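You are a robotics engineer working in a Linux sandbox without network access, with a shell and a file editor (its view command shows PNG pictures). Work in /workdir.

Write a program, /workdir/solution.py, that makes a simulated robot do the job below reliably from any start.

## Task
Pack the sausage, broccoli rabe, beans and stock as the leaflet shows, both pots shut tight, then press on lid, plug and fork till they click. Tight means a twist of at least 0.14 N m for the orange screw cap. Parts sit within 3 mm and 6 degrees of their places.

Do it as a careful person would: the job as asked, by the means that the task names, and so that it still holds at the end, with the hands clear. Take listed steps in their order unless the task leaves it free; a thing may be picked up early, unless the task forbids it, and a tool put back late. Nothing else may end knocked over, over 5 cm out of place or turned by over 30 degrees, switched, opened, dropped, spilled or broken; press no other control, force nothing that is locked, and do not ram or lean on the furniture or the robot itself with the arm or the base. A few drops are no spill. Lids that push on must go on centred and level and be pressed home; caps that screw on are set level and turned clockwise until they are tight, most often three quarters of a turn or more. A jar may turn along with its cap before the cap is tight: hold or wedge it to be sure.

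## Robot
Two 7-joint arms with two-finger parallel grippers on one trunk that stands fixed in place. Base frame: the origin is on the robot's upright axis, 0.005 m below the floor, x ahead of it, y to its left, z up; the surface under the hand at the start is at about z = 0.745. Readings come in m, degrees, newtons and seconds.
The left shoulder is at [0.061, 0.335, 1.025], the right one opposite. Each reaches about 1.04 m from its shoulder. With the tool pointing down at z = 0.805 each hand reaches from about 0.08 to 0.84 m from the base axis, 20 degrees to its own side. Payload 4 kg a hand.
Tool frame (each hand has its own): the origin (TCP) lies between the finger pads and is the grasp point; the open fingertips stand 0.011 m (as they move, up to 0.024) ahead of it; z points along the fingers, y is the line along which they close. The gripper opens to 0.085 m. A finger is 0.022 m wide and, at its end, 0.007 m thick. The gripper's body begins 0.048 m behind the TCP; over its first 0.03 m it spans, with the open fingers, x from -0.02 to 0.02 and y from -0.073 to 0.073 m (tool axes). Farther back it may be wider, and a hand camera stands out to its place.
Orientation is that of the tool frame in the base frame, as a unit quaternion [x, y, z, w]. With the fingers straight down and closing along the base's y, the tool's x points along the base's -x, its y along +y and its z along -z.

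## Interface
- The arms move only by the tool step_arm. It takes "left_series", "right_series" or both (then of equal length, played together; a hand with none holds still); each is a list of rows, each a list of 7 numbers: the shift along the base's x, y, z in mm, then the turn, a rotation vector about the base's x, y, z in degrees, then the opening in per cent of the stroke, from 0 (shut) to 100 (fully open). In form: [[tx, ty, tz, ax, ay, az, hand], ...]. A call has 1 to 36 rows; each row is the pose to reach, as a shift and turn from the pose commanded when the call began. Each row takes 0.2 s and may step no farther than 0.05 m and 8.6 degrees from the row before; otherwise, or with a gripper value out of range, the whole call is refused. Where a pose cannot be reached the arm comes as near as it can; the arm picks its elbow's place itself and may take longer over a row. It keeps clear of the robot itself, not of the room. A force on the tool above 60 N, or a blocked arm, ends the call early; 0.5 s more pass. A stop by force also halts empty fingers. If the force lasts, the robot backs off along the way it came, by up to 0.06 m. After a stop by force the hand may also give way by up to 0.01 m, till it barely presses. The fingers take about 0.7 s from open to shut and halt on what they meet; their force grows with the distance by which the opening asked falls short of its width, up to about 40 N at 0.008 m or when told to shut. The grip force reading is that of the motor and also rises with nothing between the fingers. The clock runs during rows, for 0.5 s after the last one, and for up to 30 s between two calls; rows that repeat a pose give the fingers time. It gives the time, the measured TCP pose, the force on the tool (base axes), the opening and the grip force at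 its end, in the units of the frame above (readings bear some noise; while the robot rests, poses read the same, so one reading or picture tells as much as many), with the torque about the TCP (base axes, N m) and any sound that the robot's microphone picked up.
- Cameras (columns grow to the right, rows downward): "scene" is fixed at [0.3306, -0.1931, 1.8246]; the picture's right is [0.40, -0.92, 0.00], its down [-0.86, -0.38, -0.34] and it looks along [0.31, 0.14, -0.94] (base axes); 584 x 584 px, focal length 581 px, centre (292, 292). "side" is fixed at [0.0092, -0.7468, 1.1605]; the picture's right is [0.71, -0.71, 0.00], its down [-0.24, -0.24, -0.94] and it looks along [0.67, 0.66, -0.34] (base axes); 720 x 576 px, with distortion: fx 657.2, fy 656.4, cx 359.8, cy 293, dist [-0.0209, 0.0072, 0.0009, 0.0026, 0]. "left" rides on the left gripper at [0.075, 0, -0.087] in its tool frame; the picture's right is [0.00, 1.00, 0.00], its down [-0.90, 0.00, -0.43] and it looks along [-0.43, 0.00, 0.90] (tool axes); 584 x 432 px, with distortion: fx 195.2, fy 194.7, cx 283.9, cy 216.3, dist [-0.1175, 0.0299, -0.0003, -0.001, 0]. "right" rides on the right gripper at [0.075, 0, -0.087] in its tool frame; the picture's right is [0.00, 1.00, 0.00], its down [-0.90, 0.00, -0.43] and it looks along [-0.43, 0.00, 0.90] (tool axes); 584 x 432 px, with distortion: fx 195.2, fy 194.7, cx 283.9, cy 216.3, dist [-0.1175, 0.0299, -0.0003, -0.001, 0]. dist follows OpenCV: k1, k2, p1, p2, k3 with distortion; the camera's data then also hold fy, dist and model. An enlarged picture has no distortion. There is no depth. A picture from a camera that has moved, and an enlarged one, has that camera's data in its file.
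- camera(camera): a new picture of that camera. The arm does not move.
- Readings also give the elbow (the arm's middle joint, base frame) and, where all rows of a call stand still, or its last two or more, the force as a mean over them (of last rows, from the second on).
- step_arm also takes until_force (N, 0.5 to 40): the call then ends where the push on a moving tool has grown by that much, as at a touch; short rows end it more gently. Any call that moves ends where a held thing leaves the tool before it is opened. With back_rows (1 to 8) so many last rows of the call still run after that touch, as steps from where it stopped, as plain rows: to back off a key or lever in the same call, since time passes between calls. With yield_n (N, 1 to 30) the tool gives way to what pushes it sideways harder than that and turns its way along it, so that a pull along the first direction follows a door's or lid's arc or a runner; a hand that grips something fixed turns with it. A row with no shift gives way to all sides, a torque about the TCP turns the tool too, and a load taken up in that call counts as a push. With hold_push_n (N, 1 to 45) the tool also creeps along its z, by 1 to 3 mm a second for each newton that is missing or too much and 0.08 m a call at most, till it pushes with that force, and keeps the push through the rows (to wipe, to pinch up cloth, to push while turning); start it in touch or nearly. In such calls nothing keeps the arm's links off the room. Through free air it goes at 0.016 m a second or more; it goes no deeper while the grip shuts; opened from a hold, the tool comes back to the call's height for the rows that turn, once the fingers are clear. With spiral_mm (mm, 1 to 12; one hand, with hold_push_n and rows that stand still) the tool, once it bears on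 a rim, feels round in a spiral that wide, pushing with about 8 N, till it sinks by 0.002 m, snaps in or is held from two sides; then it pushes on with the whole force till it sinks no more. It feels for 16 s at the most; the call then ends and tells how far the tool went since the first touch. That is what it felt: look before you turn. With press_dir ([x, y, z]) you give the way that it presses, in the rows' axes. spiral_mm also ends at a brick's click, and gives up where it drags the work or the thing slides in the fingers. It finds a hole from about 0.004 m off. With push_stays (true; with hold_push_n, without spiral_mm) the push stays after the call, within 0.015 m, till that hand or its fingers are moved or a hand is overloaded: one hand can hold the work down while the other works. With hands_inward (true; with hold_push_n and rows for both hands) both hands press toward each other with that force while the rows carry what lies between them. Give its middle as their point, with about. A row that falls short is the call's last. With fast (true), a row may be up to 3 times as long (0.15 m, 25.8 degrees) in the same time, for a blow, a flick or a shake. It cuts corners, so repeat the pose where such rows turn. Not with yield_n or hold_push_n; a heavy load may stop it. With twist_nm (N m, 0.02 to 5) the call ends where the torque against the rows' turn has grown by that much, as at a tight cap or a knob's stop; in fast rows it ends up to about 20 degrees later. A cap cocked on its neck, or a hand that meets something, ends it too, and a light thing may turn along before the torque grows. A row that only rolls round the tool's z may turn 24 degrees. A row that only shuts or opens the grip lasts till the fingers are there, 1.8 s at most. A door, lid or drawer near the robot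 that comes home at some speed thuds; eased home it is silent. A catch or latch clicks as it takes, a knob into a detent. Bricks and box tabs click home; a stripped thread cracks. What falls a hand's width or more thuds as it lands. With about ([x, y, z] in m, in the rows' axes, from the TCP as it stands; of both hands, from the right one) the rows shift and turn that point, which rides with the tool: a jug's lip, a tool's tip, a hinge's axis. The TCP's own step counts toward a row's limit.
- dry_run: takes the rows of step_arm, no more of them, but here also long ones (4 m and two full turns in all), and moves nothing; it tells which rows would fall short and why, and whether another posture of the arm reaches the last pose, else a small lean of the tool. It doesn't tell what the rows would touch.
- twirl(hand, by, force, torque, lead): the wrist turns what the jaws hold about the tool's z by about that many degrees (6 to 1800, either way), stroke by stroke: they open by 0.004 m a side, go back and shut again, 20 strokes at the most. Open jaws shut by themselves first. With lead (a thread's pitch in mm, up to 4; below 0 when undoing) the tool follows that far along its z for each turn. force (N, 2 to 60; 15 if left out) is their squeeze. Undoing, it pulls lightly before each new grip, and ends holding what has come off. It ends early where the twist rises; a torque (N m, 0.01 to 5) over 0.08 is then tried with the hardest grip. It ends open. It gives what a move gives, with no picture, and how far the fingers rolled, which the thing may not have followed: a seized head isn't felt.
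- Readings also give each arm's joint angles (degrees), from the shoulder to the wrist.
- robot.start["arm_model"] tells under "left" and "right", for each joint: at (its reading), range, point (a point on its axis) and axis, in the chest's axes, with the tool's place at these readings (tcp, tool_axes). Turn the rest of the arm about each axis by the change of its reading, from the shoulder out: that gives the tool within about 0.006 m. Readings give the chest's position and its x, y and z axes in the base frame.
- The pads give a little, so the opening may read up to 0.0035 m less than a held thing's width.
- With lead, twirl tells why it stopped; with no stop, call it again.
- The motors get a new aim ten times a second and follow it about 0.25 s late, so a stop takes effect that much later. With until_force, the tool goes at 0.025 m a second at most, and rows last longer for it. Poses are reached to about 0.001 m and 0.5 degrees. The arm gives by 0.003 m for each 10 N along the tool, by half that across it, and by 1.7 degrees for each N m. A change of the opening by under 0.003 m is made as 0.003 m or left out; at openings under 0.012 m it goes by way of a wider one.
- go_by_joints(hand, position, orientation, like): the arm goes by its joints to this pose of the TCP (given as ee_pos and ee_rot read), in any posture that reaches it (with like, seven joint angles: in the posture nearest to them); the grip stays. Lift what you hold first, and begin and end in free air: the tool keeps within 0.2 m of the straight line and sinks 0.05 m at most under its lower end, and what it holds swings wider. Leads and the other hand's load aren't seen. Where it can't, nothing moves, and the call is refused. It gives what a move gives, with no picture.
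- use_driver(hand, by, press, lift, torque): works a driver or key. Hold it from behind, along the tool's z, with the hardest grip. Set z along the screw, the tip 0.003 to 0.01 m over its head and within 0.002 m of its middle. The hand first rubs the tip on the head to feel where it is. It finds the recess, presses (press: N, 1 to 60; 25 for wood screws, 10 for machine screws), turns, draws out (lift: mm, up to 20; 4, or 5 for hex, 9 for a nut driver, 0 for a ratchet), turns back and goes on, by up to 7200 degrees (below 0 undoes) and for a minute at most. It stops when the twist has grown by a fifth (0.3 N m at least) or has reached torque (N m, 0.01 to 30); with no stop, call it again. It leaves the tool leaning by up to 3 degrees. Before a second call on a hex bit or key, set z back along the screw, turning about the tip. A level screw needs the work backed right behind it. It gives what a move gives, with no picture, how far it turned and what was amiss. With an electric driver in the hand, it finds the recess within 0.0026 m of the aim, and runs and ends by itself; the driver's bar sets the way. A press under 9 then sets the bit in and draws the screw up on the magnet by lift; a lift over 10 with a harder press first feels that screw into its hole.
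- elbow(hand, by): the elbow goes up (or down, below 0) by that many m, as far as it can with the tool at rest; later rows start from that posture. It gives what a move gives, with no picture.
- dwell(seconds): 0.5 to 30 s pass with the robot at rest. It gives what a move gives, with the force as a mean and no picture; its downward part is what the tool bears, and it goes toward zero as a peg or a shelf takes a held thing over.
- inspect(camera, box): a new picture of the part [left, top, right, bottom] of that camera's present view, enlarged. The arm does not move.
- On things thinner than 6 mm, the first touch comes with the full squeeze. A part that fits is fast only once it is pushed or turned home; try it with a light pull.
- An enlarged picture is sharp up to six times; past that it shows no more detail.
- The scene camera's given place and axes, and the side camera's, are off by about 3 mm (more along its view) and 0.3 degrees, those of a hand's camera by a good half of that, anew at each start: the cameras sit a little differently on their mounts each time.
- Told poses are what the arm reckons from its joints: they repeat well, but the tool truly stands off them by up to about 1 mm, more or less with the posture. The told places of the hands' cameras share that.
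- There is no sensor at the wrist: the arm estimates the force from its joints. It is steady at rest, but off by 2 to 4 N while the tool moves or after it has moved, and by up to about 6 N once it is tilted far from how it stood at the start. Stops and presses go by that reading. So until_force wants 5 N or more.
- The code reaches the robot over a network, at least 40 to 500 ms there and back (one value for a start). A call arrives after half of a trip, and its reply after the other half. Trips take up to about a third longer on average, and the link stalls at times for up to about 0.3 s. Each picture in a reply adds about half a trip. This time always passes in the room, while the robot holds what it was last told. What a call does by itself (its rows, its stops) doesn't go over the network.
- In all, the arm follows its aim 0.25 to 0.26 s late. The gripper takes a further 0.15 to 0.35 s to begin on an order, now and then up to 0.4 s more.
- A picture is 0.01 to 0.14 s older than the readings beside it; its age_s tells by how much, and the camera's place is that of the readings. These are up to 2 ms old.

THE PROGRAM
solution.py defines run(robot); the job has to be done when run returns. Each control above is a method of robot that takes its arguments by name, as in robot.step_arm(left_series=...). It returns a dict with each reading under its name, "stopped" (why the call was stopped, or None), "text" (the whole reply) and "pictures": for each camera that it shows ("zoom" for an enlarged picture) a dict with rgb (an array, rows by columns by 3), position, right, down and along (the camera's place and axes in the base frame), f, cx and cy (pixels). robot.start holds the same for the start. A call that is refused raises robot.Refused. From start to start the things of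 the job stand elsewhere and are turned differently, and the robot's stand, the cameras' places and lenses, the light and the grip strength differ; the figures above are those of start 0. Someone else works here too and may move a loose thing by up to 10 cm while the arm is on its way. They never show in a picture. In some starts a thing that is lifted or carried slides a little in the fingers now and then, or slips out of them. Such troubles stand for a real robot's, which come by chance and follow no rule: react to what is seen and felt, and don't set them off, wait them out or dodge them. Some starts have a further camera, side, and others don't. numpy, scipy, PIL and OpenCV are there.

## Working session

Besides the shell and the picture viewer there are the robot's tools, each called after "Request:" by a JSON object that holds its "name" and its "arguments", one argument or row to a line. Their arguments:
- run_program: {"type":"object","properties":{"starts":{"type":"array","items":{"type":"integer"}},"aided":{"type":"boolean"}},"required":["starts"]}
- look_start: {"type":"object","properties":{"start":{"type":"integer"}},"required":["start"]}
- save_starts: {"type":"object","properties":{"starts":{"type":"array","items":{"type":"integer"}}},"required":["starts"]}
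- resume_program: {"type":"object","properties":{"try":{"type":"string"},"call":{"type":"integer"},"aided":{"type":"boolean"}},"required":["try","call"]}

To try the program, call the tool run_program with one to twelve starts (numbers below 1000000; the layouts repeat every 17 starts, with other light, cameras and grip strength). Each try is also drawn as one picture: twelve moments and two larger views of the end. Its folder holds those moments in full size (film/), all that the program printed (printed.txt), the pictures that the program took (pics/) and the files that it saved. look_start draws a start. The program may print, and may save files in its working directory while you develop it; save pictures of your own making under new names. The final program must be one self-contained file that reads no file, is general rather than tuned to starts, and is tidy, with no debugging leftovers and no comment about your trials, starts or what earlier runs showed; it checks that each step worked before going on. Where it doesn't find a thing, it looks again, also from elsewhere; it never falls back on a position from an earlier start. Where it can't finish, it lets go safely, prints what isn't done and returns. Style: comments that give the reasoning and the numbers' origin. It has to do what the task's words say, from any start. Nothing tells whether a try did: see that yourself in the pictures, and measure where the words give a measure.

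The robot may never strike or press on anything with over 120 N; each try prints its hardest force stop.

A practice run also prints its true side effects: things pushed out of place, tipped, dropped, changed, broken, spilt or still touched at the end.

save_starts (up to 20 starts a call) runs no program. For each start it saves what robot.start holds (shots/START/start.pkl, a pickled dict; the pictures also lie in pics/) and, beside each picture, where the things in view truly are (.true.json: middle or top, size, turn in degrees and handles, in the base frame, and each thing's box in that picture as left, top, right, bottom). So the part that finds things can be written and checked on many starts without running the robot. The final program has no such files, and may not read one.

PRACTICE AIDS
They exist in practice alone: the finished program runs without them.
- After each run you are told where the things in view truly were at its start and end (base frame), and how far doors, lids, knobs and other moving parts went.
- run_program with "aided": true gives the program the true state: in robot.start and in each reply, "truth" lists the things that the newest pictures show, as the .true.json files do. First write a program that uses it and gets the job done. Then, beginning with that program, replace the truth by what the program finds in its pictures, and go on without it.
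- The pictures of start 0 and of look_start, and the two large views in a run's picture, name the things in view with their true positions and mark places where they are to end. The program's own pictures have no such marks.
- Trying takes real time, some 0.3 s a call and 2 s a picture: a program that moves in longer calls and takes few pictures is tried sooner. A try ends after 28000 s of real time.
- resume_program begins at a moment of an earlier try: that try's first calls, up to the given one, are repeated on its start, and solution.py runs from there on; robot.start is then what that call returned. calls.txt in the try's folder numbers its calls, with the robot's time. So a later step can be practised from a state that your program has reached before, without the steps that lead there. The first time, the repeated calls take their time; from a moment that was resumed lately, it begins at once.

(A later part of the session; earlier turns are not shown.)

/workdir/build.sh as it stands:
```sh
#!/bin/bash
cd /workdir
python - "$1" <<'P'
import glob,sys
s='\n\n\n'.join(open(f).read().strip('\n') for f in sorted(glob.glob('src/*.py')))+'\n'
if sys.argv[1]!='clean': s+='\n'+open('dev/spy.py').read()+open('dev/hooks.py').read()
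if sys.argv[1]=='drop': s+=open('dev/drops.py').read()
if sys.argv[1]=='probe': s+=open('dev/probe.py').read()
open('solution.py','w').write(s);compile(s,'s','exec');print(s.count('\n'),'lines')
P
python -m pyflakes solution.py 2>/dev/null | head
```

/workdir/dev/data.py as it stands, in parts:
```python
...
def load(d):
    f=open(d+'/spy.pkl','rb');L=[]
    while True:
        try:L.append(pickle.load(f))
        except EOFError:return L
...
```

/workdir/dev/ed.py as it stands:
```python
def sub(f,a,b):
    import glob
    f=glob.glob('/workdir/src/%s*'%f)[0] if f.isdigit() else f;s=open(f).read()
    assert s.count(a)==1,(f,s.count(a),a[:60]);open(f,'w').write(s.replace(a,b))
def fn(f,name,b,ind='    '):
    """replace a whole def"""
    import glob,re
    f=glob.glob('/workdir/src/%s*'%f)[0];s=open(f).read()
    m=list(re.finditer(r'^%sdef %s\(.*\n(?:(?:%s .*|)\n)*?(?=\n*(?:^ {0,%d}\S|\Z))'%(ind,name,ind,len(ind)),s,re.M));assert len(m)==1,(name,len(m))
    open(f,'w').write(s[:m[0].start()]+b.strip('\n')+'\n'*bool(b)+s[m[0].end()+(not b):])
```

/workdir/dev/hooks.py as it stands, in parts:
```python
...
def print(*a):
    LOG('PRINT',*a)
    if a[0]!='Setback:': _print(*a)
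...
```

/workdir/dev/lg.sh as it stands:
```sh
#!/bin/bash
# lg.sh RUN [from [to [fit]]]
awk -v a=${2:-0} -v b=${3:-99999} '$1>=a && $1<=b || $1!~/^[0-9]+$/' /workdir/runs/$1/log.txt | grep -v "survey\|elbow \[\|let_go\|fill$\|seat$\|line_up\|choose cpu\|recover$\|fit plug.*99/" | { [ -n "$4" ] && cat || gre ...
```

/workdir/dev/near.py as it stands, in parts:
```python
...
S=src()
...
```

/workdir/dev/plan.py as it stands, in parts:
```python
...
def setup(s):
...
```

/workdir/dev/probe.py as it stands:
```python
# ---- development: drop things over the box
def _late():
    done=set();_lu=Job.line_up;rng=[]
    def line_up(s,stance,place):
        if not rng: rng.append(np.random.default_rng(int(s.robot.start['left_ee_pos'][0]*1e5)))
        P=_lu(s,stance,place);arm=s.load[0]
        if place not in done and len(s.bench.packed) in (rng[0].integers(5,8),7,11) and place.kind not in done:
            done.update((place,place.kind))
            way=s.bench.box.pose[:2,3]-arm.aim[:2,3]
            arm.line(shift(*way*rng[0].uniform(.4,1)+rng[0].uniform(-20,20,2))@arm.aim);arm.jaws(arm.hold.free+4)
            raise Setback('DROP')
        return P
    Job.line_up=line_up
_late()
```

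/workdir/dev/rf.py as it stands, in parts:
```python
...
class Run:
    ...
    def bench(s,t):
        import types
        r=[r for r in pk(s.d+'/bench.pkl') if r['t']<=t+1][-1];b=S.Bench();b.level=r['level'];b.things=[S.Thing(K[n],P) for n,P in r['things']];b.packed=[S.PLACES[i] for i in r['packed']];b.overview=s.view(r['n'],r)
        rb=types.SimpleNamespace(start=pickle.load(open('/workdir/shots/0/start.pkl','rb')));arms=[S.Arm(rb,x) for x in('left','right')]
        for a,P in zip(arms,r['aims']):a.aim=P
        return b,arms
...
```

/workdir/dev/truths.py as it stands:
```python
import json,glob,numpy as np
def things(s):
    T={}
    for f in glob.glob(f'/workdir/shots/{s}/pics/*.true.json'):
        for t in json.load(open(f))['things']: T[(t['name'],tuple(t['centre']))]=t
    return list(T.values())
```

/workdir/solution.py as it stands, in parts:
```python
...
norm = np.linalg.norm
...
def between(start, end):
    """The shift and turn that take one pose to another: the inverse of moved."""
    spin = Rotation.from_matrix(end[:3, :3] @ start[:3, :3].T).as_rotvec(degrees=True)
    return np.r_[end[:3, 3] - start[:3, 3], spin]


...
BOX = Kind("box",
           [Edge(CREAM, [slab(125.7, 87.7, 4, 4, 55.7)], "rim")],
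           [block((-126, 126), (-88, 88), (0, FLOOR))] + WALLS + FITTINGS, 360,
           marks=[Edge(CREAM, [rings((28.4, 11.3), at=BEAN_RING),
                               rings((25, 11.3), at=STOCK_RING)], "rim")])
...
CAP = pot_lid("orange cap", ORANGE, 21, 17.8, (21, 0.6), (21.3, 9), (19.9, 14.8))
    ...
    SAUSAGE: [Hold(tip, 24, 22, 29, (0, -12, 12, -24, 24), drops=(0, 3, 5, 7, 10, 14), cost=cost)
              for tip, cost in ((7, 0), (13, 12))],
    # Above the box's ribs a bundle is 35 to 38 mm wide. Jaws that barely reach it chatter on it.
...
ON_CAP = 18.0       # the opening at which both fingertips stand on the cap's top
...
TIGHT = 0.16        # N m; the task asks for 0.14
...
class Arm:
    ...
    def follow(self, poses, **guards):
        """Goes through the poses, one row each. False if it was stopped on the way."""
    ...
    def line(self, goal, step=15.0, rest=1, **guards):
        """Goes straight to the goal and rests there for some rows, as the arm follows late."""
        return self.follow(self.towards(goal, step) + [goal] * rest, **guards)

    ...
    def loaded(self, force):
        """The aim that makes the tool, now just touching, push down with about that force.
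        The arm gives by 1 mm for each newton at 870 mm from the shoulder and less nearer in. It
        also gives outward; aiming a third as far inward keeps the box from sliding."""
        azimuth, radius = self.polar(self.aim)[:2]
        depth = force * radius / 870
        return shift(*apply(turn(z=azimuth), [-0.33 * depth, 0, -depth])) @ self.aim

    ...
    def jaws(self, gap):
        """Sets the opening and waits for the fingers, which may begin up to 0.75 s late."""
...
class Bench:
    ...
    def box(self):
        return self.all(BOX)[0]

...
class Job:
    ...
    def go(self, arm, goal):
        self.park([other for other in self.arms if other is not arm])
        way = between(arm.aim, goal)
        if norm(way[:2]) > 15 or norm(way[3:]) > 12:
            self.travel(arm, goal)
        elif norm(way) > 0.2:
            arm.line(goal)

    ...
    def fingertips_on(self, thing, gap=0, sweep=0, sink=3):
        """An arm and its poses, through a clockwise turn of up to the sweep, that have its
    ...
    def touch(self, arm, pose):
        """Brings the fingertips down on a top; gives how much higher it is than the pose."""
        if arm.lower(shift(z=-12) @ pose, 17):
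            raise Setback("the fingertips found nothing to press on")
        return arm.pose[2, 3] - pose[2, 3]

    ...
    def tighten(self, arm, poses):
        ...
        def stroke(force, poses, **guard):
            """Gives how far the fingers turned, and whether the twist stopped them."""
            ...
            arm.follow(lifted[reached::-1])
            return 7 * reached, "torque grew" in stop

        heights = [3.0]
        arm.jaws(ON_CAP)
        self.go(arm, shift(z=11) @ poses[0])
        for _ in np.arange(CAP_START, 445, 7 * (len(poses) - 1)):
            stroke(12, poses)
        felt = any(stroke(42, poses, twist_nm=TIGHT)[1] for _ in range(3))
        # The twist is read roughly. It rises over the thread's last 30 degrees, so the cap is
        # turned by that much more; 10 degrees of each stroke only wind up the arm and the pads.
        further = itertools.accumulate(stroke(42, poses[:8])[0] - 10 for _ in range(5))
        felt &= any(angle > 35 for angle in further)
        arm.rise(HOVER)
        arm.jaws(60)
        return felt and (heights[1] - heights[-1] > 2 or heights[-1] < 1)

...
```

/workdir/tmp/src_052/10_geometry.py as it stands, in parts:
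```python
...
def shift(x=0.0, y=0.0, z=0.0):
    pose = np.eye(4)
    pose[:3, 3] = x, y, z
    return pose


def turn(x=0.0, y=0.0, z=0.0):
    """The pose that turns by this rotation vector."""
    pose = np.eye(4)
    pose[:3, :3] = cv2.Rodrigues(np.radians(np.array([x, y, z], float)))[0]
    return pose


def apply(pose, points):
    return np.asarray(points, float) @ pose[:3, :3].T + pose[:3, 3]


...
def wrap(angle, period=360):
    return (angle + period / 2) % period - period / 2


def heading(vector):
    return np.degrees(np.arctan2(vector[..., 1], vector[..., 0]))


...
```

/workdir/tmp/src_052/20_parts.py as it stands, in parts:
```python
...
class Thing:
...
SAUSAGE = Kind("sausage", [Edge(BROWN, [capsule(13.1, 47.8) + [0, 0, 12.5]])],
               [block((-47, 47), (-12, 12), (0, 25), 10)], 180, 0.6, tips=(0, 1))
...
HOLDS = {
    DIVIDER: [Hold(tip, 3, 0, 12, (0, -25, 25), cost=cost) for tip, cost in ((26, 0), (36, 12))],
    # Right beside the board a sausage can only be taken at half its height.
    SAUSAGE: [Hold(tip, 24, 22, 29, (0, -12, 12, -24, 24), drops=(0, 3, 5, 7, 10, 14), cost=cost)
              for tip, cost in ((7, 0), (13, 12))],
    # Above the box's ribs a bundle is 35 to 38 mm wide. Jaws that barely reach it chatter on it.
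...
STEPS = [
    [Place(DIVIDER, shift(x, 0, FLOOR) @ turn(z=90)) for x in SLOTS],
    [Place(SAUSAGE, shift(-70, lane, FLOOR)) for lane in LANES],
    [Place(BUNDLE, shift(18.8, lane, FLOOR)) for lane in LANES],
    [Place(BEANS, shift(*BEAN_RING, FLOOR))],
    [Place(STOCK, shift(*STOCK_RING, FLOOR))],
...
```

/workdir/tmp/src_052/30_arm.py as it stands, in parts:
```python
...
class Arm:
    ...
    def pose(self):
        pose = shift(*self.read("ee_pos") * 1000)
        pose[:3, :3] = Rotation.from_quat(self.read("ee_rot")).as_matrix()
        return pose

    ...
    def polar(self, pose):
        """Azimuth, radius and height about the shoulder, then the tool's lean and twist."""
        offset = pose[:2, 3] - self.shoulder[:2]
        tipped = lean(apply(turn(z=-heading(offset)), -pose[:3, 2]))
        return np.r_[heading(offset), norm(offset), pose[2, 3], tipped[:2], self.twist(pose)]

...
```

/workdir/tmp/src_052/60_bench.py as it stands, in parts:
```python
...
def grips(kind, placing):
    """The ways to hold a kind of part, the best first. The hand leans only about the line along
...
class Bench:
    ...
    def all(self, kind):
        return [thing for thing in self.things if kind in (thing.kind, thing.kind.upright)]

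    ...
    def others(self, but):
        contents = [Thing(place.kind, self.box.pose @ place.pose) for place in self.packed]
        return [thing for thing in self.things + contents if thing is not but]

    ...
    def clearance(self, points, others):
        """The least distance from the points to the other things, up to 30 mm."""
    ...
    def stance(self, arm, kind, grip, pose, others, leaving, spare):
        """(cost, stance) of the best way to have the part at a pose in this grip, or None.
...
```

View /tmp/s.png

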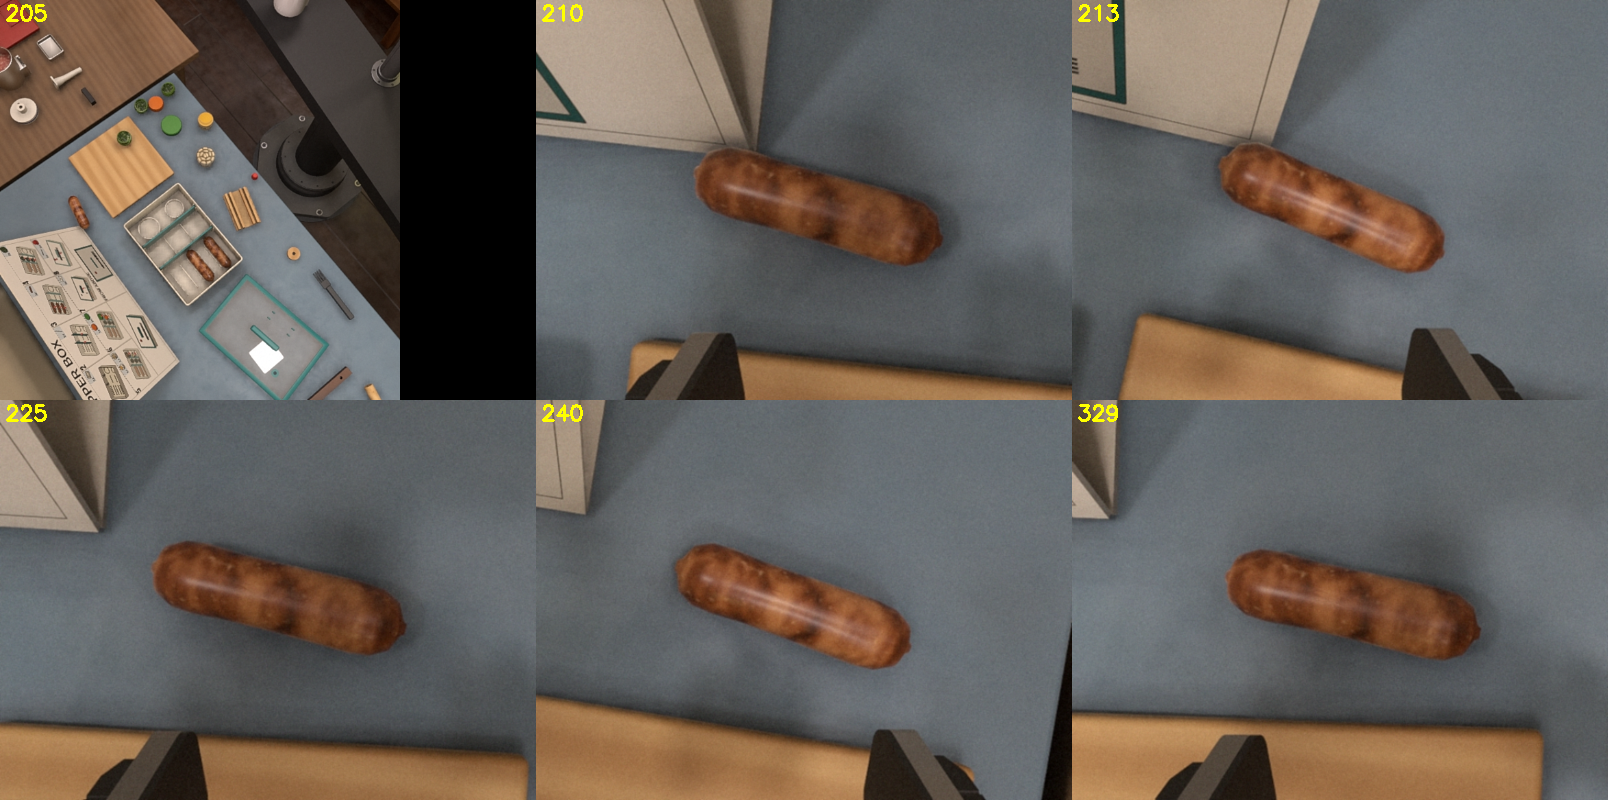

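```bash
cd /workdir && sed -n 41,58p src/60_bench.py; sed -n 1,32p src/30_arm.py; sed -n 96,108p src/30_arm.py; sed -n 157,159p src/20_parts.py; grep -n "^LEAFLET" -A8 src/20_parts.py; sed -n 160,172p src/60_bench.py; cat > dev/far.py <<'P'
from plan import *
b,arms=setup(11)
for p in S.STEPS[0]: b.packed.append(p)
b.things=[t for t in b.things if t.kind not in(S.DIVIDER,S.SAUSAGE)]
print([(t.kind.name,t.pose[:3,3],S.heading(t.pose[:3,0])) for t in b.things if t.kind in(S.LEAFLET,S.BOARD)])
for x,y,a in((868,-131,88),(868,-110,88),(868,-160,88),(868,-200,88),(850,-131,88),(835,-131,88)):
    P=S.shift(x,y,b.level)@S.turn(z=a);t=S.Thing(S.SAUSAGE,P)
    for name,others in(('all',b.others(t)),('noleaf',[o for o in b.others(t) if o.kind is not S.LEAFLET]),('none',[])):
        r=[(g.cost+w[0]) for g in S.grips(S.SAUSAGE,False) if (w:=b.stance(arms[1],S.SAUSAGE,g,P,others,False,6))]
        print(x,y,a,name,len(r),min(r,default=None),arms[1].polar(P)[:2])
P
OMP_NUM_THREADS=1 python dev/far.py
```

```text
@lru_cache(maxsize=None)
def symmetries(kind, leaving):
    """Costs and turns that leave a part as it was. A sausage may also be rolled a little, and a
    bundle stood on the edge of its foot, from where it falls flat."""
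    rolls = [(0, np.eye(4))]
    if kind is SAUSAGE:
        rolls += [(abs(roll) / 4, shift(z=12.5) @ turn(x=roll) @ shift(z=-12.5))
                  for roll in (-7, 7, -14, 14)]
    if kind is BUNDLE and leaving:
        rolls += [(5, shift(z=2.7) @ turn(x=roll)) for roll in (-8, 8)]
    costs, turns = zip(*[(cost, turn(z=angle) @ roll) for cost, roll in rolls
                         for angle in range(0, 360, kind.period or 15)])
    return np.array(costs), np.array(turns)


def nearest(arms, pose):
    return min(arms, key=lambda arm: arm.polar(pose)[1])

# ---------------------------------------------------------------------------------------- arms

DOWN = turn(x=180)          # fingers straight down, camera toward +x
STROKE = 85.0
PAD_HALF = 11.0             # half a finger's width
PAD_THICK = 7.5
WRIST = 309.6               # from the wrist's centre to the TCP, by the arm model
SPAN = (252.0, 729.0)       # shoulder to wrist with the elbow just inside its range of 2..145
TWIST_LIMIT = 160.0         # the last joint stops at 175
BEND_LIMIT = 108.0          # the wrist bends to 117
UPPER_ARM, FOREARM = 420.8, 314.3


def tip_ahead(gap):
    """How far the fingertips stand ahead of the TCP: they swing on 57.5 mm links, from 11 mm
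    when open to 24 mm when shut."""
    return np.sqrt(57.5 ** 2 - (gap / 2 - 5.7) ** 2) - 33.0


def hand_pieces(gap):
    """The corners of the gripper's convex pieces in the tool frame, as its camera shows them:
    a pad, its narrower back, and the knuckle that flares out from 38 mm above the tip."""
    tip, inner = tip_ahead(gap), gap / 2
    finger = [grid((-PAD_HALF, PAD_HALF), (inner, inner + PAD_THICK), (tip, tip - 37.5)),
              grid((-7.5, 7.5), (inner + PAD_THICK, inner + 13.3), (tip - 6.5, tip - 38)),
              np.vstack([grid((-13.5, 13.5), (inner + 2, inner + 13.3), [tip - 38]),
                         grid((-13.5, 13.5), (inner + 2, inner + 31.5), [tip - 48])]),
              np.vstack([grid((-20, 20), (inner + 2, inner + 31.5), [tip - 48]),
                         grid((-20, 20), (5, max(63, inner + 31.5)), [-80])])]
    return finger + [piece * [1, -1, 1] for piece in finger] + [
        grid((-20, 20), (-40, 40), (-48, -80))]

                @ turn(lean_x, lean_y) @ turn(z=twist) @ DOWN)

    def wrist(self, poses):
        return poses[..., :3, 3] - WRIST * poses[..., :3, 2] - self.shoulder

    def reaches(self, poses, rise=0.0, spare=0.0):
        """Whether each pose, and the one that much above it, can be had with the elbow up."""
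        wrist = self.wrist(poses)
        spans = norm([wrist, wrist + [0, 0, rise]], axis=-1)
        span = np.clip(spans[0], *SPAN)[..., None]
        along = wrist / span
        up = np.array([0, 0, 1.0]) - along[..., 2:] * along
        cos = (FOREARM ** 2 + span ** 2 - UPPER_ARM ** 2) / (2 * FOREARM * span)
SAUSAGE = Kind("sausage", [Edge(BROWN, [capsule(13.1, 47.8) + [0, 0, 12.5]])],
               [block((-47, 47), (-12, 12), (0, 25), 10)], 180, 0.6, tips=(0, 1))
STEMS = ((18.7, 4.8), (19.9, 13.6), (17.6, 23.4))
215:LEAFLET = Kind("leaflet",
216-               [Edge(PAPER, [apply(shift(z=3) @ turn(y=30), grid([0], (-210, 210), (0, 300)))])],
217-               [block((z * 0.577, 170), (-210, 210), (0, z + 20)) for z in range(0, 260, 20)],
218-               360, 2.0)
219-BOARD = Kind("board", [Edge(WOOD, [slab(104, 98, 3, 0, 12)])],
220-             [block((-104, 104), (-98, 98), (0, 12))], 180, 1.2)
221-RING = Kind("wooden ring", [Edge(WOOD, [rings((16, 0), (16, 10))])], [drum(16, (0, 12))])
222-FOOD = (SAUSAGE, BUNDLE)
223-# The colours of the things that a part may be mistaken for, where that is more than its own.
    def clearance(self, points, others):
        """The least distance from the points to the other things, up to 30 mm."""
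        least = 30.0
        for thing in others:
            local = apply(inv(thing.pose), points)
            low, high = thing.kind.bounds
            near = local[((local > low - least) & (local < high + least)).all(1)]
            if len(near):
                least = min(least, distance(near, thing.kind.solids).min())
                if least < -1:
                    break
        return least

[('leaflet', array([852., 176., 745.]), np.float64(8.745965987754275)), ('board', array([ 718., -127.,  745.]), np.float64(98.4812282688848))]
868 -131 88 all 0 None [ 14. 832.]
868 -131 88 noleaf 0 None [ 14. 832.]
868 -131 88 none 0 None [ 14. 832.]
868 -110 88 all 0 None [ 15. 837.]
868 -110 88 noleaf 0 None [ 15. 837.]
868 -110 88 none 0 None [ 15. 837.]
868 -160 88 all 0 None [ 12. 826.]
868 -160 88 noleaf 0 None [ 12. 826.]
868 -160 88 none 0 None [ 12. 826.]
868 -200 88 all 0 None [  9. 818.]
868 -200 88 noleaf 0 None [  9. 818.]
868 -200 88 none 0 None [  9. 818.]
850 -131 88 all 24 15.747475696413412 [ 14. 815.]
850 -131 88 noleaf 24 15.747475696413412 [ 14. 815.]
850 -131 88 none 32 10.73181962469355 [ 14. 815.]
835 -131 88 all 0 None [ 14. 800.]
835 -131 88 noleaf 0 None [ 14. 800.]
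835 -131 88 none 76 8.60053986452607 [ 14. 800.]
```

```bash
cd /workdir && cat > dev/far.py <<'P'
from plan import *
from functools import lru_cache
import collections
base=S.symmetries;H=list(S.HOLDS[S.SAUSAGE])
def variant(rolls,skews,tips):
    @lru_cache(None)
    def sym(kind,leaving):
        if kind is not S.SAUSAGE or leaving: return base(kind,leaving)
        c,t=zip(*[(abs(r)/4+abs(k),S.turn(z=a+k)@S.shift(z=12.5)@S.turn(x=r)@S.shift(z=-12.5)) for r in rolls for k in skews for a in(0,180)])
        return np.array(c),np.array(t)
    S.symmetries=sym;S.HOLDS[S.SAUSAGE]=[S.replace(H[0],tip=t,cost=2*(t-7)) for t in tips];S.grips.cache_clear()
R=(0,-7,7,-14,14)
V=dict(base=(R,(0,),(7,13)),r21=(R+(-21,21),(0,),(7,13)),r28=(R+(-21,21,-28,28),(0,),(7,13)),skew=(R,(0,-25,25),(7,13)),both=(R+(-21,21,-28,28),(0,-25,25),(7,13)))
rng=np.random.default_rng(0);C=collections.Counter()
for s in map(int,sys.argv[1:]):
    b,arms=setup(s);saus=b.all(S.SAUSAGE);b.things=[t for t in b.things if t.kind not in(S.DIVIDER,S.SAUSAGE)]
    for t0 in saus:
        n=0
        for _ in range(200):
            P=S.shift(*(t0.pose[:2,3]+rng.normal(0,45,2)),b.level)@S.turn(z=S.heading(t0.pose[:3,0])+rng.normal(0,20))
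            if b.clearance(S.apply(P,S.SAUSAGE.shell),b.others(None))<0:
                P[2,3]+=12.1
                if b.clearance(S.apply(P,S.SAUSAGE.shell),b.others(None))<0 or b.clearance(P[None,:3,3],b.all(S.BOARD))>1: continue
            n+=1;C['n']+=1;t=S.Thing(S.SAUSAGE,P);res=[]
            for name,v in V.items():
                variant(*v)
                ok=any(b.stance(a,S.SAUSAGE,g,P,b.others(t),False,6) for g in S.grips(S.SAUSAGE,False) for a in arms)
                if ok and name=='base': break
                C[name]+=not ok;res.append(int(ok))
            if res: variant(*V['base']);print(s,P[:3,3]-[0,0,b.level],round(float(S.wrap(S.heading(P[:3,0])-arms[1].polar(P)[0],180))),round(arms[1].polar(P)[1]),res,'reach',any(b.stance(a,S.SAUSAGE,g,P,[],False,6) for g in S.grips(S.SAUSAGE,False) for a in arms),flush=True)
            if n==15: break
print(C)
P
export OMP_NUM_THREADS=1; (timeout 550 python dev/far.py 0 1 2 3 4 5 6 7 8 > /tmp/p1.txt 2>&1 & timeout 550 python dev/far.py 9 10 11 12 13 14 15 16 > /tmp/p2.txt 2>&1; wait); cat /tmp/p1.txt /tmp/p2.txt | cut -c1-130 | tail -70
```

```text
1 [ 865. -348.    0.] -89 805 [0, 1, 1, 1, 1] reach False
1 [ 905. -262.    0.] 80 848 [0, 0, 1, 1, 1] reach False
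1 [ 906. -341.    0.] -86 846 [0, 0, 1, 1, 1] reach False
1 [ 894. -296.    0.] 79 835 [0, 1, 1, 1, 1] reach False
1 [ 864. -359.    0.] 88 805 [0, 1, 1, 1, 1] reach False
1 [ 865. -339.    0.] -83 805 [0, 1, 1, 1, 1] reach False
1 [ 917. -278.    0.] 65 858 [0, 1, 1, 1, 1] reach False
2 [638.  36.   0.] 64 684 [0, 0, 0, 0, 0] reach True
2 [842. -21.   0.] -25 840 [0, 0, 1, 1, 1] reach True
4 [693. 184.   0.] -53 815 [0, 0, 0, 0, 0] reach True
4 [794. 175.   0.] -19 891 [0, 0, 0, 1, 1] reach True
4 [806. 172.   0.] -25 899 [0, 0, 0, 0, 0] reach True
4 [750. 199.   0.] -19 870 [0, 0, 0, 0, 1] reach True
Counter({'n': 405, 'base': 13, 'r21': 8, 'r28': 5, 'skew': 4, 'both': 3})
10 [ 801. -315.    0.] 83 741 [0, 0, 0, 1, 1] reach True
10 [ 854. -234.    0.] 59 800 [0, 0, 1, 1, 1] reach True
11 [633.  12.   0.] 26 668 [0, 0, 0, 1, 1] reach True
11 [643. -12.   0.] -31 664 [0, 0, 0, 1, 1] reach True
11 [ 871. -128.    0.] 87 835 [0, 1, 1, 1, 1] reach False
11 [ 913. -152.    0.] 84 871 [0, 0, 1, 1, 1] reach False
11 [ 980. -137.    0.] 77 941 [0, 0, 0, 0, 1] reach False
12 [795. -26.   0.] 77 795 [0, 1, 1, 1, 1] reach True
12 [575.   5.   0.] -21 614 [0, 0, 0, 1, 1] reach True
13 [ 919. -260.    0.] 88 862 [0, 0, 1, 1, 1] reach False
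Counter({'n': 360, 'base': 10, 'r21': 8, 'r28': 5, 'skew': 1, 'both': 0})
```

```bash
cd /workdir/dev && cat > _e.py <<'P'
from ed import *
sub('60','''    """Costs and turns that leave a part as it was. A sausage may also be rolled a little, and a
    bundle stood on the edge of its foot, from where it falls flat."""''','''    """Costs and turns that leave a part as it was. A sausage may also be rolled a little, and a
    bundle stood on the edge of its foot, from where it falls flat. A sausage that lies crosswise
    far out is reached only with a wide roll, which leaves the lower finger little hold."""''')
sub('60','''        rolls += [(abs(roll) / 4, shift(z=12.5) @ turn(x=roll) @ shift(z=-12.5))
                  for roll in (-7, 7, -14, 14)]''','''        rolls += [(roll / 4 + 20 * (roll > 14), shift(z=12.5) @ turn(x=way) @ shift(z=-12.5))
                  for roll in ((7, 14) if leaving else (7, 14, 21, 28)) for way in (-roll, roll)]''')
sub('20',"for tip, cost in ((7, 0), (13, 12))],","for tip, cost in ((7, 0), (10, 10), (13, 12))],")
sub('70','''        felt = any(stroke(42, poses, twist_nm=TIGHT)[1] for _ in range(3))
''','''        # A hard stroke often ends early, as the arm takes its spread fingers for a lost load.
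        felt = any(stroke(42, poses, twist_nm=TIGHT)[1] for _ in range(6))
''')
sub('70',"(stroke(42, poses[:8])[0] - 10 for _ in range(5))","(max(stroke(42, poses[:8])[0] - 10, 0) for _ in range(12))")
P
python _e.py; cat > twist.py <<'P'


def run(robot):
    robot.start['pictures']={n:robot.camera(camera=n)['pictures'][n] for n in('scene','left','right')};job=Job(robot)
    def T(tag):
        t={x['name']:x for c in('scene','left','right') for x in robot.camera(camera=c)['truth']}
        a,b=t.get('orange screw cap'),t.get('chicken stock pot')
        if a and b: print(tag,a['centre'][2],a['yaw'],b['yaw'],'rel',wrap(a['yaw']-b['yaw']))
        return t
    t=T('begin');B=t['supper box'];box=shift(*(np.array(B['centre'])*1000-[0,0,28]))@turn(z=B['yaw'])
    job.bench.things=[Thing(BOX,box)];job.bench.level=box[2,3]
    cap=Thing(CAP,shift(*(np.array(t['orange screw cap']['centre'])*1000-[0,0,7.5])))
    arm,poses=job.fingertips_on(cap,ON_CAP,150);arm.jaws(ON_CAP);job.go(arm,shift(z=11)@poses[0])
    for _ in range(5):
        h=job.touch(arm,poses[0]);push=between(arm.aim,arm.loaded(42))[:3];pushed=shift(*push*min(1,33/norm(push)))@shift(z=h)@poses[:10]
        arm.line(pushed[0],step=8);arm.follow(pushed[1:]);print(arm.reading['stopped'],arm.force)
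        arm.line(shift(z=poses[0][2,3]+8-arm.pose[2,3])@arm.pose);arm.line(shift(z=8)@poses[0]);T('stroke')
P
cd .. && ./build.sh clean && cat dev/twist.py >> solution.py
```

```text
2511 lines
```

Request:
{"name": "resume_program", "arguments": {
  "try": "052_start366",
  "call": 391,
  "aided": true
}}

```text
start 366: the program ran to its end; ended at 743 s after 48 calls; force stops 0; side effects: none; picture: runs/055_start366/film.png
truly, at the start (base frame, m): supper box middle [0.579, 0.136, 0.771], turned -85.0 degrees; divider middle [0.36, 0.184, 0.771], turned 1.0 degrees; divider middle [0.4, 0.184, 0.771], turned 1.0 degrees; browned sausage middle [0.499, -0.127, 0.768], turned -117.0 degrees; broccoli rabe bundle middle [0.371, -0.101, 0.757], turned 158.0 degrees; browned sausage middle [0.599, -0.264, 0.763], turned -91.0 degrees; broccoli rabe bundle middle [0.412, -0.258, 0.757], turned 111.0 degrees; browned sausage middle [0.746, -0.191, 0.756], turned 59.0 degrees; broccoli rabe bundle middle [0.677, -0.054, 0.769], turned -66.0 degrees; white bean pot middle [0.421, 0.041, 0.761], turned 4.0 degrees; chicken stock pot middle [0.323, 0.022, 0.765], turned -16.0 degrees; green pot lid middle [0.396, -0.144, 0.751], turned 146.0 degrees; orange screw cap middle [0.354, -0.048, 0.751], turned 139.0 degrees; box lid middle [0.542, 0.4, 0.76], turned 8.0 degrees; vent plug middle [0.313, 0.152, 0.753], turned 24.0 degrees; travel fork middle [0.338, 0.416, 0.75], turned -76.0 degrees
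truly, at the end (base frame, m): supper box middle [0.58, 0.134, 0.771], turned -85.0 degrees; divider middle [0.586, 0.082, 0.77], turned 95.0 degrees; divider middle [0.579, 0.149, 0.77], turned 96.0 degrees; browned sausage middle [0.574, 0.203, 0.76], turned -85.0 degrees; broccoli rabe bundle middle [0.582, 0.115, 0.761], turned 178.0 degrees; browned sausage middle [0.521, 0.2, 0.76], turned -85.0 degrees; broccoli rabe bundle middle [0.529, 0.111, 0.761], turned 143.0 degrees; browned sausage middle [0.629, 0.209, 0.76], turned 95.0 degrees; broccoli rabe bundle middle [0.637, 0.12, 0.761], turned -76.0 degrees; white bean pot middle [0.629, 0.049, 0.765], turned -11.0 degrees; chicken stock pot middle [0.546, 0.041, 0.769], turned 27.0 degrees; green pot lid middle [0.396, -0.144, 0.751], turned 146.0 degrees; orange screw cap middle [0.546, 0.041, 0.788], turned 107.0 degrees; box lid middle [0.542, 0.4, 0.76], turned 8.0 degrees; vent plug middle [0.313, 0.152, 0.753], turned 24.0 degrees; travel fork middle [0.338, 0.416, 0.75], turned -76.0 degrees
begin 0.788 -42.0 -122.0 rel 80.0
stopped in row 7 (left hand): the held thing left the tool; the commanded pose is now the measured one [-0.9  1.2  4. ]
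stroke 0.788 -75.0 -155.0 rel 80.0
stopped in row 9 (left hand): the held thing left the tool; the commanded pose is now the measured one [-1.6  0.9  2.6]
stroke 0.788 -134.0 146.0 rel 80.0
stopped in row 7 (left hand): the held thing left the tool; the commanded pose is now the measured one [-1.5  0.   3.1]
stroke 0.788 -177.0 102.0 rel 81.0
stopped in row 3 (left hand): the held thing left the tool; the commanded pose is now the measured one [0.2 0.3 3.7]
stroke 0.788 166.0 85.0 rel 81.0
None [ 0.6  1.2 41.1]
stroke 0.788 107.0 27.0 rel 80.0
```

```bash
cd /workdir && cat > tmp/e052.txt <<'P'
363:574 217 763 -70;593 167 762 110;569 231 762 110;601 300 751 110;530 181 753 0;551 281 751 -71;581 199 753 0;500 265 751 -71;632 217 753 0;641 147 757 0;564 119 761 0;641 147 772 0;564 119 780 0;574 217 800 -70;593 298 801 0;529 190 801 -70
364:663 81 766 -96;658 28 765 84;665 95 765 84;669 150 755 84;608 68 756 0;616 156 755 -96;660 61 756 0;725 144 755 84;715 56 756 0;693 -12 760 0;611 -4 764 0;693 -12 776 0;611 -4 783 0;663 81 803 -96;715 145 805 0;610 76 805 -96
365:599 -17 762 -94;601 -2 761 86;596 -69 761 -94;658 51 751 -94;543 -31 752 0;549 57 751 86;652 -39 752 0;603 53 751 86;599 -34 752 0;633 -108 756 0;551 -104 760 0;633 -108 772 0;551 -104 779 0;599 -17 800 -94;648 50 801 0;546 -23 801 -94
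366:579 135 771 -84;585 82 770 95;578 150 770 96;572 203 760 -85;581 116 761 0;519 200 760 -85;527 112 761 0;628 210 760 96;636 121 761 0;628 50 765 0;547 41 769 0;628 50 781 0;547 41 788 0;579 135 809 -84;617 209 810 0;528 120 810 -84
367:752 -9 765 108;757 -23 764 -72;736 41 764 108;723 -92 754 -72;695 -7 755 0;775 -75 754 -72;746 8 755 0;827 -58 754 -72;798 24 755 0;687 62 759 0;763 88 763 0;687 62 775 0;763 88 782 0;752 -9 802 108;731 -89 804 0;798 17 804 108
369:613 154 758 -79;624 101 757 101;611 168 757 101;600 223 747 -79;563 125 748 0;655 233 747 -79;618 135 748 0;548 212 747 -79;669 146 748 0;669 73 752 0;588 58 756 0;669 73 768 0;588 58 775 0;613 153 797 -80;645 230 798 0;564 134 798 -79
370:726 133 764 -79;737 81 763 101;724 148 763 101;659 192 752 -79;729 114 754 0;767 212 752 101;782 125 754 0;712 201 752 101;678 103 754 0;783 53 758 0;701 37 762 0;783 53 773 0;701 37 781 0;726 133 801 -79;757 210 802 0;677 113 802 -79
371:741 -133 777 -115;748 -120 776 -115;719 -181 776 -115;821 -94 765 65;685 -127 767 0;771 -70 765 -115;733 -150 767 0;723 -47 765 64;783 -173 767 0;739 -230 771 0;664 -196 775 0;739 -230 786 0;664 -196 793 0;741 -133 814 -115;812 -89 815 0;690 -120 815 -115
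372:651 123 765 81;649 108 764 81;660 175 764 81;695 46 754 -98;600 150 755 0;640 54 754 -99;708 134 755 0;587 62 754 -99;654 142 755 0;625 217 759 0;706 204 763 0;625 217 775 0;706 204 782 0;651 123 802 81;596 61 804 0;704 125 804 81
373:653 157 776 -61;679 111 775 119;646 171 775 119;570 193 765 -62;614 115 766 0;619 218 765 119;662 141 766 0;668 244 765 119;710 166 766 0;731 99 770 0;658 59 774 0;731 99 786 0;658 59 793 0;653 157 814 -61;659 240 815 0;612 123 815 -61
374:695 -79 774 -101;697 -65 773 -101;684 -132 773 -101;654 0 762 -101;690 -98 764 0;762 -18 762 -101;637 -88 764 0;707 -10 762 -101;745 -108 764 0;717 -174 768 0;636 -160 772 0;717 -174 783 0;636 -160 791 0;695 -79 811 -101;752 -19 812 0;642 -79 812 -100
P
python dev/judge.py < tmp/e052.txt
cat > dev/res.py <<'P'


_run0=run
def run(robot):
    robot.start['pictures']={n:robot.camera(camera=n)['pictures'][n] for n in('scene','left','right')}
    del STEPS[2:]
    _run0(robot)
P
./build.sh dev; cat dev/res.py >> solution.py
```

```text
363 places 15 xy 2.0 (sau) z 1.0 (plug) yaw 1.0 (sau) | over 2: [('sau', 2.0)]
364 places 15 xy 1.8 (sau) z 0.5 (sau) yaw 0.0 (stock) | over 2: []
365 places 15 xy 2.1 (bun) z 0.8 (lid) yaw 0.0 (stock) | over 2: [('bun', 2.1)]
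366 places 15 xy 2.6 (sau) z 0.8 (lid) yaw 1.0 (sau) | over 2: [('sau', 2.6)]
367 places 15 xy 2.1 (bun) z 0.5 (sau) yaw 0.0 (stock) | over 2: [('bun', 2.1)]
369 places 15 xy 1.9 (div) z 1.8 (lid) yaw 1.0 (lid) | over 2: []
370 places 15 xy 2.0 (bun) z 1.0 (plug) yaw 0.0 (stock) | over 2: []
371 places 15 xy 1.6 (sau) z 1.0 (plug) yaw 1.0 (sau) | over 2: []
372 places 15 xy 1.4 (sau) z 0.5 (sau) yaw 1.0 (sau) | over 2: []
373 places 15 xy 2.1 (sau) z 0.8 (lid) yaw 1.0 (sau) | over 2: [('sau', 2.1)]
374 places 15 xy 2.7 (sau) z 1.0 (plug) yaw 1.0 (fork) | over 2: [('sau', 2.7), ('stock', 2.0), ('cap', 2.0)]
2615 lines
```

Request:
{"name": "resume_program", "arguments": {
  "try": "052_start368",
  "call": 290,
  "aided": true
}}

```text
start 368: the program ran to its end; ended at 1386 s after 318 calls; force stops 0; side effects: none; picture: runs/056_start368/film.png
truly, at the start (base frame, m): supper box middle [0.677, 0.146, 0.76], turned -80.0 degrees; divider middle [0.479, 0.139, 0.76], turned -9.0 degrees; divider middle [0.518, 0.133, 0.76], turned -9.0 degrees; browned sausage middle [0.698, -0.083, 0.757], turned -96.0 degrees; broccoli rabe bundle middle [0.593, -0.247, 0.746], turned -152.0 degrees; browned sausage middle [0.556, -0.097, 0.745], turned -148.0 degrees; broccoli rabe bundle middle [0.677, -0.18, 0.758], turned -66.0 degrees; browned sausage middle [0.878, -0.149, 0.745], turned 74.0 degrees; broccoli rabe bundle middle [0.505, -0.256, 0.746], turned 100.0 degrees; white bean pot middle [0.512, -0.03, 0.75], turned 20.0 degrees; chicken stock pot middle [0.461, -0.121, 0.754], turned 124.0 degrees; green pot lid middle [0.547, -0.158, 0.74], turned -82.0 degrees; orange screw cap middle [0.554, -0.236, 0.74], turned -81.0 degrees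; box lid middle [0.616, 0.438, 0.749], turned -70.0 degrees; vent plug middle [0.424, 0.078, 0.742], turned -34.0 degrees; travel fork middle [0.411, 0.437, 0.739], turned -84.0 degrees
truly, at the end (base frame, m): supper box middle [0.677, 0.146, 0.76], turned -80.0 degrees; divider middle [0.687, 0.093, 0.759], turned 100.0 degrees; divider middle [0.675, 0.16, 0.759], turned 100.0 degrees; browned sausage middle [0.611, 0.204, 0.749], turned -80.0 degrees; broccoli rabe bundle middle [0.593, -0.247, 0.746], turned -152.0 degrees; browned sausage middle [0.665, 0.213, 0.749], turned 101.0 degrees; broccoli rabe bundle middle [0.677, -0.18, 0.758], turned -66.0 degrees; browned sausage middle [0.525, 0.055, 0.745], turned -3.0 degrees; broccoli rabe bundle middle [0.505, -0.256, 0.746], turned 100.0 degrees; white bean pot middle [0.512, -0.03, 0.75], turned 20.0 degrees; chicken stock pot middle [0.461, -0.121, 0.754], turned 124.0 degrees; green pot lid middle [0.547, -0.158, 0.74], turned -82.0 degrees; orange screw cap middle [0.554, -0.236, 0.74], turned -81.0 degrees; box lid middle [0.616, 0.438, 0.749], turned -70.0 degrees; vent plug middle [0.424, 0.078, 0.742], turned -34.0 degrees; travel fork middle [0.411, 0.437, 0.739], turned -84.0 degrees
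Not done (too many setbacks): sausage, broccoli rabe, broccoli rabe, broccoli rabe, bean pot, stock pot, green lid, orange cap, box lid, plug, fork
```

```bash
cd /workdir && ./build.sh clean; cd dev; ./lg.sh 056_start368 0 99999 | grep "pick\|PRINT\|#\|drag\|lower" | head -70
```

```text
2511 lines
 874 pick ===== divider left cost 5.75 [-15.2 661.6 782.9 4.2 -9.1 25.0] [-14.6 657.6 787.3 4.2 -9.1 24.9]
 882 pick -> REPLAN
 903 pick ===== sausage right cost 51.46 [14.1 822.5 764.1 -6.0 -20.1 73.5] [39.3 600.5 765.6 0 0 -41.7]
 924 lower -> True [-0.3 0.2 0.1 0.1 -0.2 0] F [-2.6 -0.2 -0.6] gap 48.5
 927 lower -> True [0.1 0 0.4 0.1 -0.2 0] F [-2.6 0.9 -1.1] gap 48.5
 930 pick -> gap 25.3 F 9.9 cost 39.23 [14.1 823.9 764.1 -5.9 -20.2 73.7] drop 0
 944 lower -> False [0.2 0.3 2.7 -0.1 -0.1 -0.1] F [-2.5 0.2 -0.1] gap 25.3
 948 pick ===== sausage left cost 6.29 [-31.1 542.8 762.6 0 0 28.6] [-9.2 666.3 773.5 0 0 -70.5]
 973 lower -> False [0.3 0.2 3.8 0 0 0.3] F [-2.5 -0.9 0.5] gap 48.5
 973 PRINT Setback: something is in the way of the fingers at the sausage
 996 pick ===== sausage left cost 6.28 [-30.6 540.9 762.8 0 0 27.9] [-9.2 666.3 773.5 0 0 -70.5]
 1010 lower -> False [0.3 -0.3 3.7 0.1 -0.2 -0.1] F [-2.6 0.4 0.6] gap 48.5
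 1010 PRINT Setback: something is in the way of the fingers at the sausage
 1032 pick ===== sausage left cost 6.28 [-30.6 540.9 762.4 0 0 27.9] [-9.2 666.3 773.5 0 0 -70.5]
 1046 lower -> False [0.1 0.2 3.7 0.3 0 -0.1] F [-2.7 -0.4 0.5] gap 48.5
 1046 PRINT Setback: something is in the way of the fingers at the sausage
 1069 pick ===== sausage left cost 6.28 [-30.6 540.9 762.6 0 0 27.9] [-9.2 666.3 773.5 0 0 -70.5]
 1083 lower -> False [0 -0.6 3.7 0.1 -0.2 0.1] F [-2.9 -0.4 1.4] gap 48.5
 1083 PRINT Setback: something is in the way of the fingers at the sausage
 1106 pick ===== sausage left cost 6.28 [-30.6 541.0 762.4 0 0 27.9] [-9.2 666.3 773.5 0 0 -70.5]
 1120 lower -> False [0.3 -0.5 3.7 0.1 -0.2 0.1] F [-2.3 -1.2 1.3] gap 48.5
 1120 PRINT Setback: something is in the way of the fingers at the sausage
 1142 pick ===== sausage left cost 6.28 [-30.6 540.9 762.7 0 0 27.9] [-9.2 666.3 773.5 0 0 -70.5]
 1156 lower -> False [0 -0.2 3.7 0.1 -0.2 -0.1] F [-1.2 0.7 0] gap 48.5
 1156 PRINT Setback: something is in the way of the fingers at the sausage
 1179 pick ===== sausage left cost 6.28 [-30.6 540.9 762.7 0 0 27.9] [-9.2 666.3 773.5 0 0 -70.5]
 1193 lower -> False [0.3 -0.2 3.9 -0.1 -0.2 -0.1] F [-2.3 -0.3 1.0] gap 48.5
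 1193 PRINT Setback: something is in the way of the fingers at the sausage
 1215 pick ===== sausage left cost 6.28 [-30.6 540.9 762.6 0 0 27.9] [-9.2 666.3 773.5 0 0 -70.5]
 1229 lower -> False [-0.2 -0.1 3.6 0.3 0.1 0.1] F [-2.6 -0.2 -0.3] gap 48.5
 1229 PRINT Setback: something is in the way of the fingers at the sausage
 1252 pick ===== sausage left cost 6.28 [-30.6 540.9 762.7 0 0 27.9] [-9.2 666.3 773.5 0 0 -70.5]
 1266 lower -> False [0.2 -0.7 3.6 0.2 -0.4 -0.1] F [-2.1 -1.5 -0.1] gap 48.5
 1266 PRINT Setback: something is in the way of the fingers at the sausage
 1288 pick ===== sausage left cost 6.28 [-30.6 540.8 762.4 0 0 28.0] [-9.2 666.3 773.5 0 0 -70.5]
 1303 lower -> False [0.3 -0.4 3.7 0.3 -0.2 0] F [-3.5 -0.1 0.2] gap 48.5
 1303 PRINT Setback: something is in the way of the fingers at the sausage
 1325 pick ===== sausage left cost 6.28 [-30.6 540.9 762.5 0 0 27.9] [-9.2 666.3 773.5 0 0 -70.5]
 1340 lower -> False [0.2 -0.3 3.6 0.2 0.1 0] F [-1.7 -0.9 -0.1] gap 48.5
 1340 PRINT Setback: something is in the way of the fingers at the sausage
 1362 pick ===== sausage left cost 6.28 [-30.6 540.9 762.4 0 0 27.9] [-9.2 666.3 773.5 0 0 -70.5]
 1376 lower -> False [0 -0.2 3.7 0.3 0 0.1] F [-2.4 -1.5 1.0] gap 48.5
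 1376 PRINT Setback: something is in the way of the fingers at the sausage
 1386 PRINT Not done (too many setbacks): sausage broccoli rabe broccoli rabe broccoli rabe bean pot stock pot green lid orange cap box lid 
 1386 PRINT JUDGE 16 bro sausa[1.9 0.2 0.5] y1 t0 bro sau bro bea sto gre ora box plu for
```

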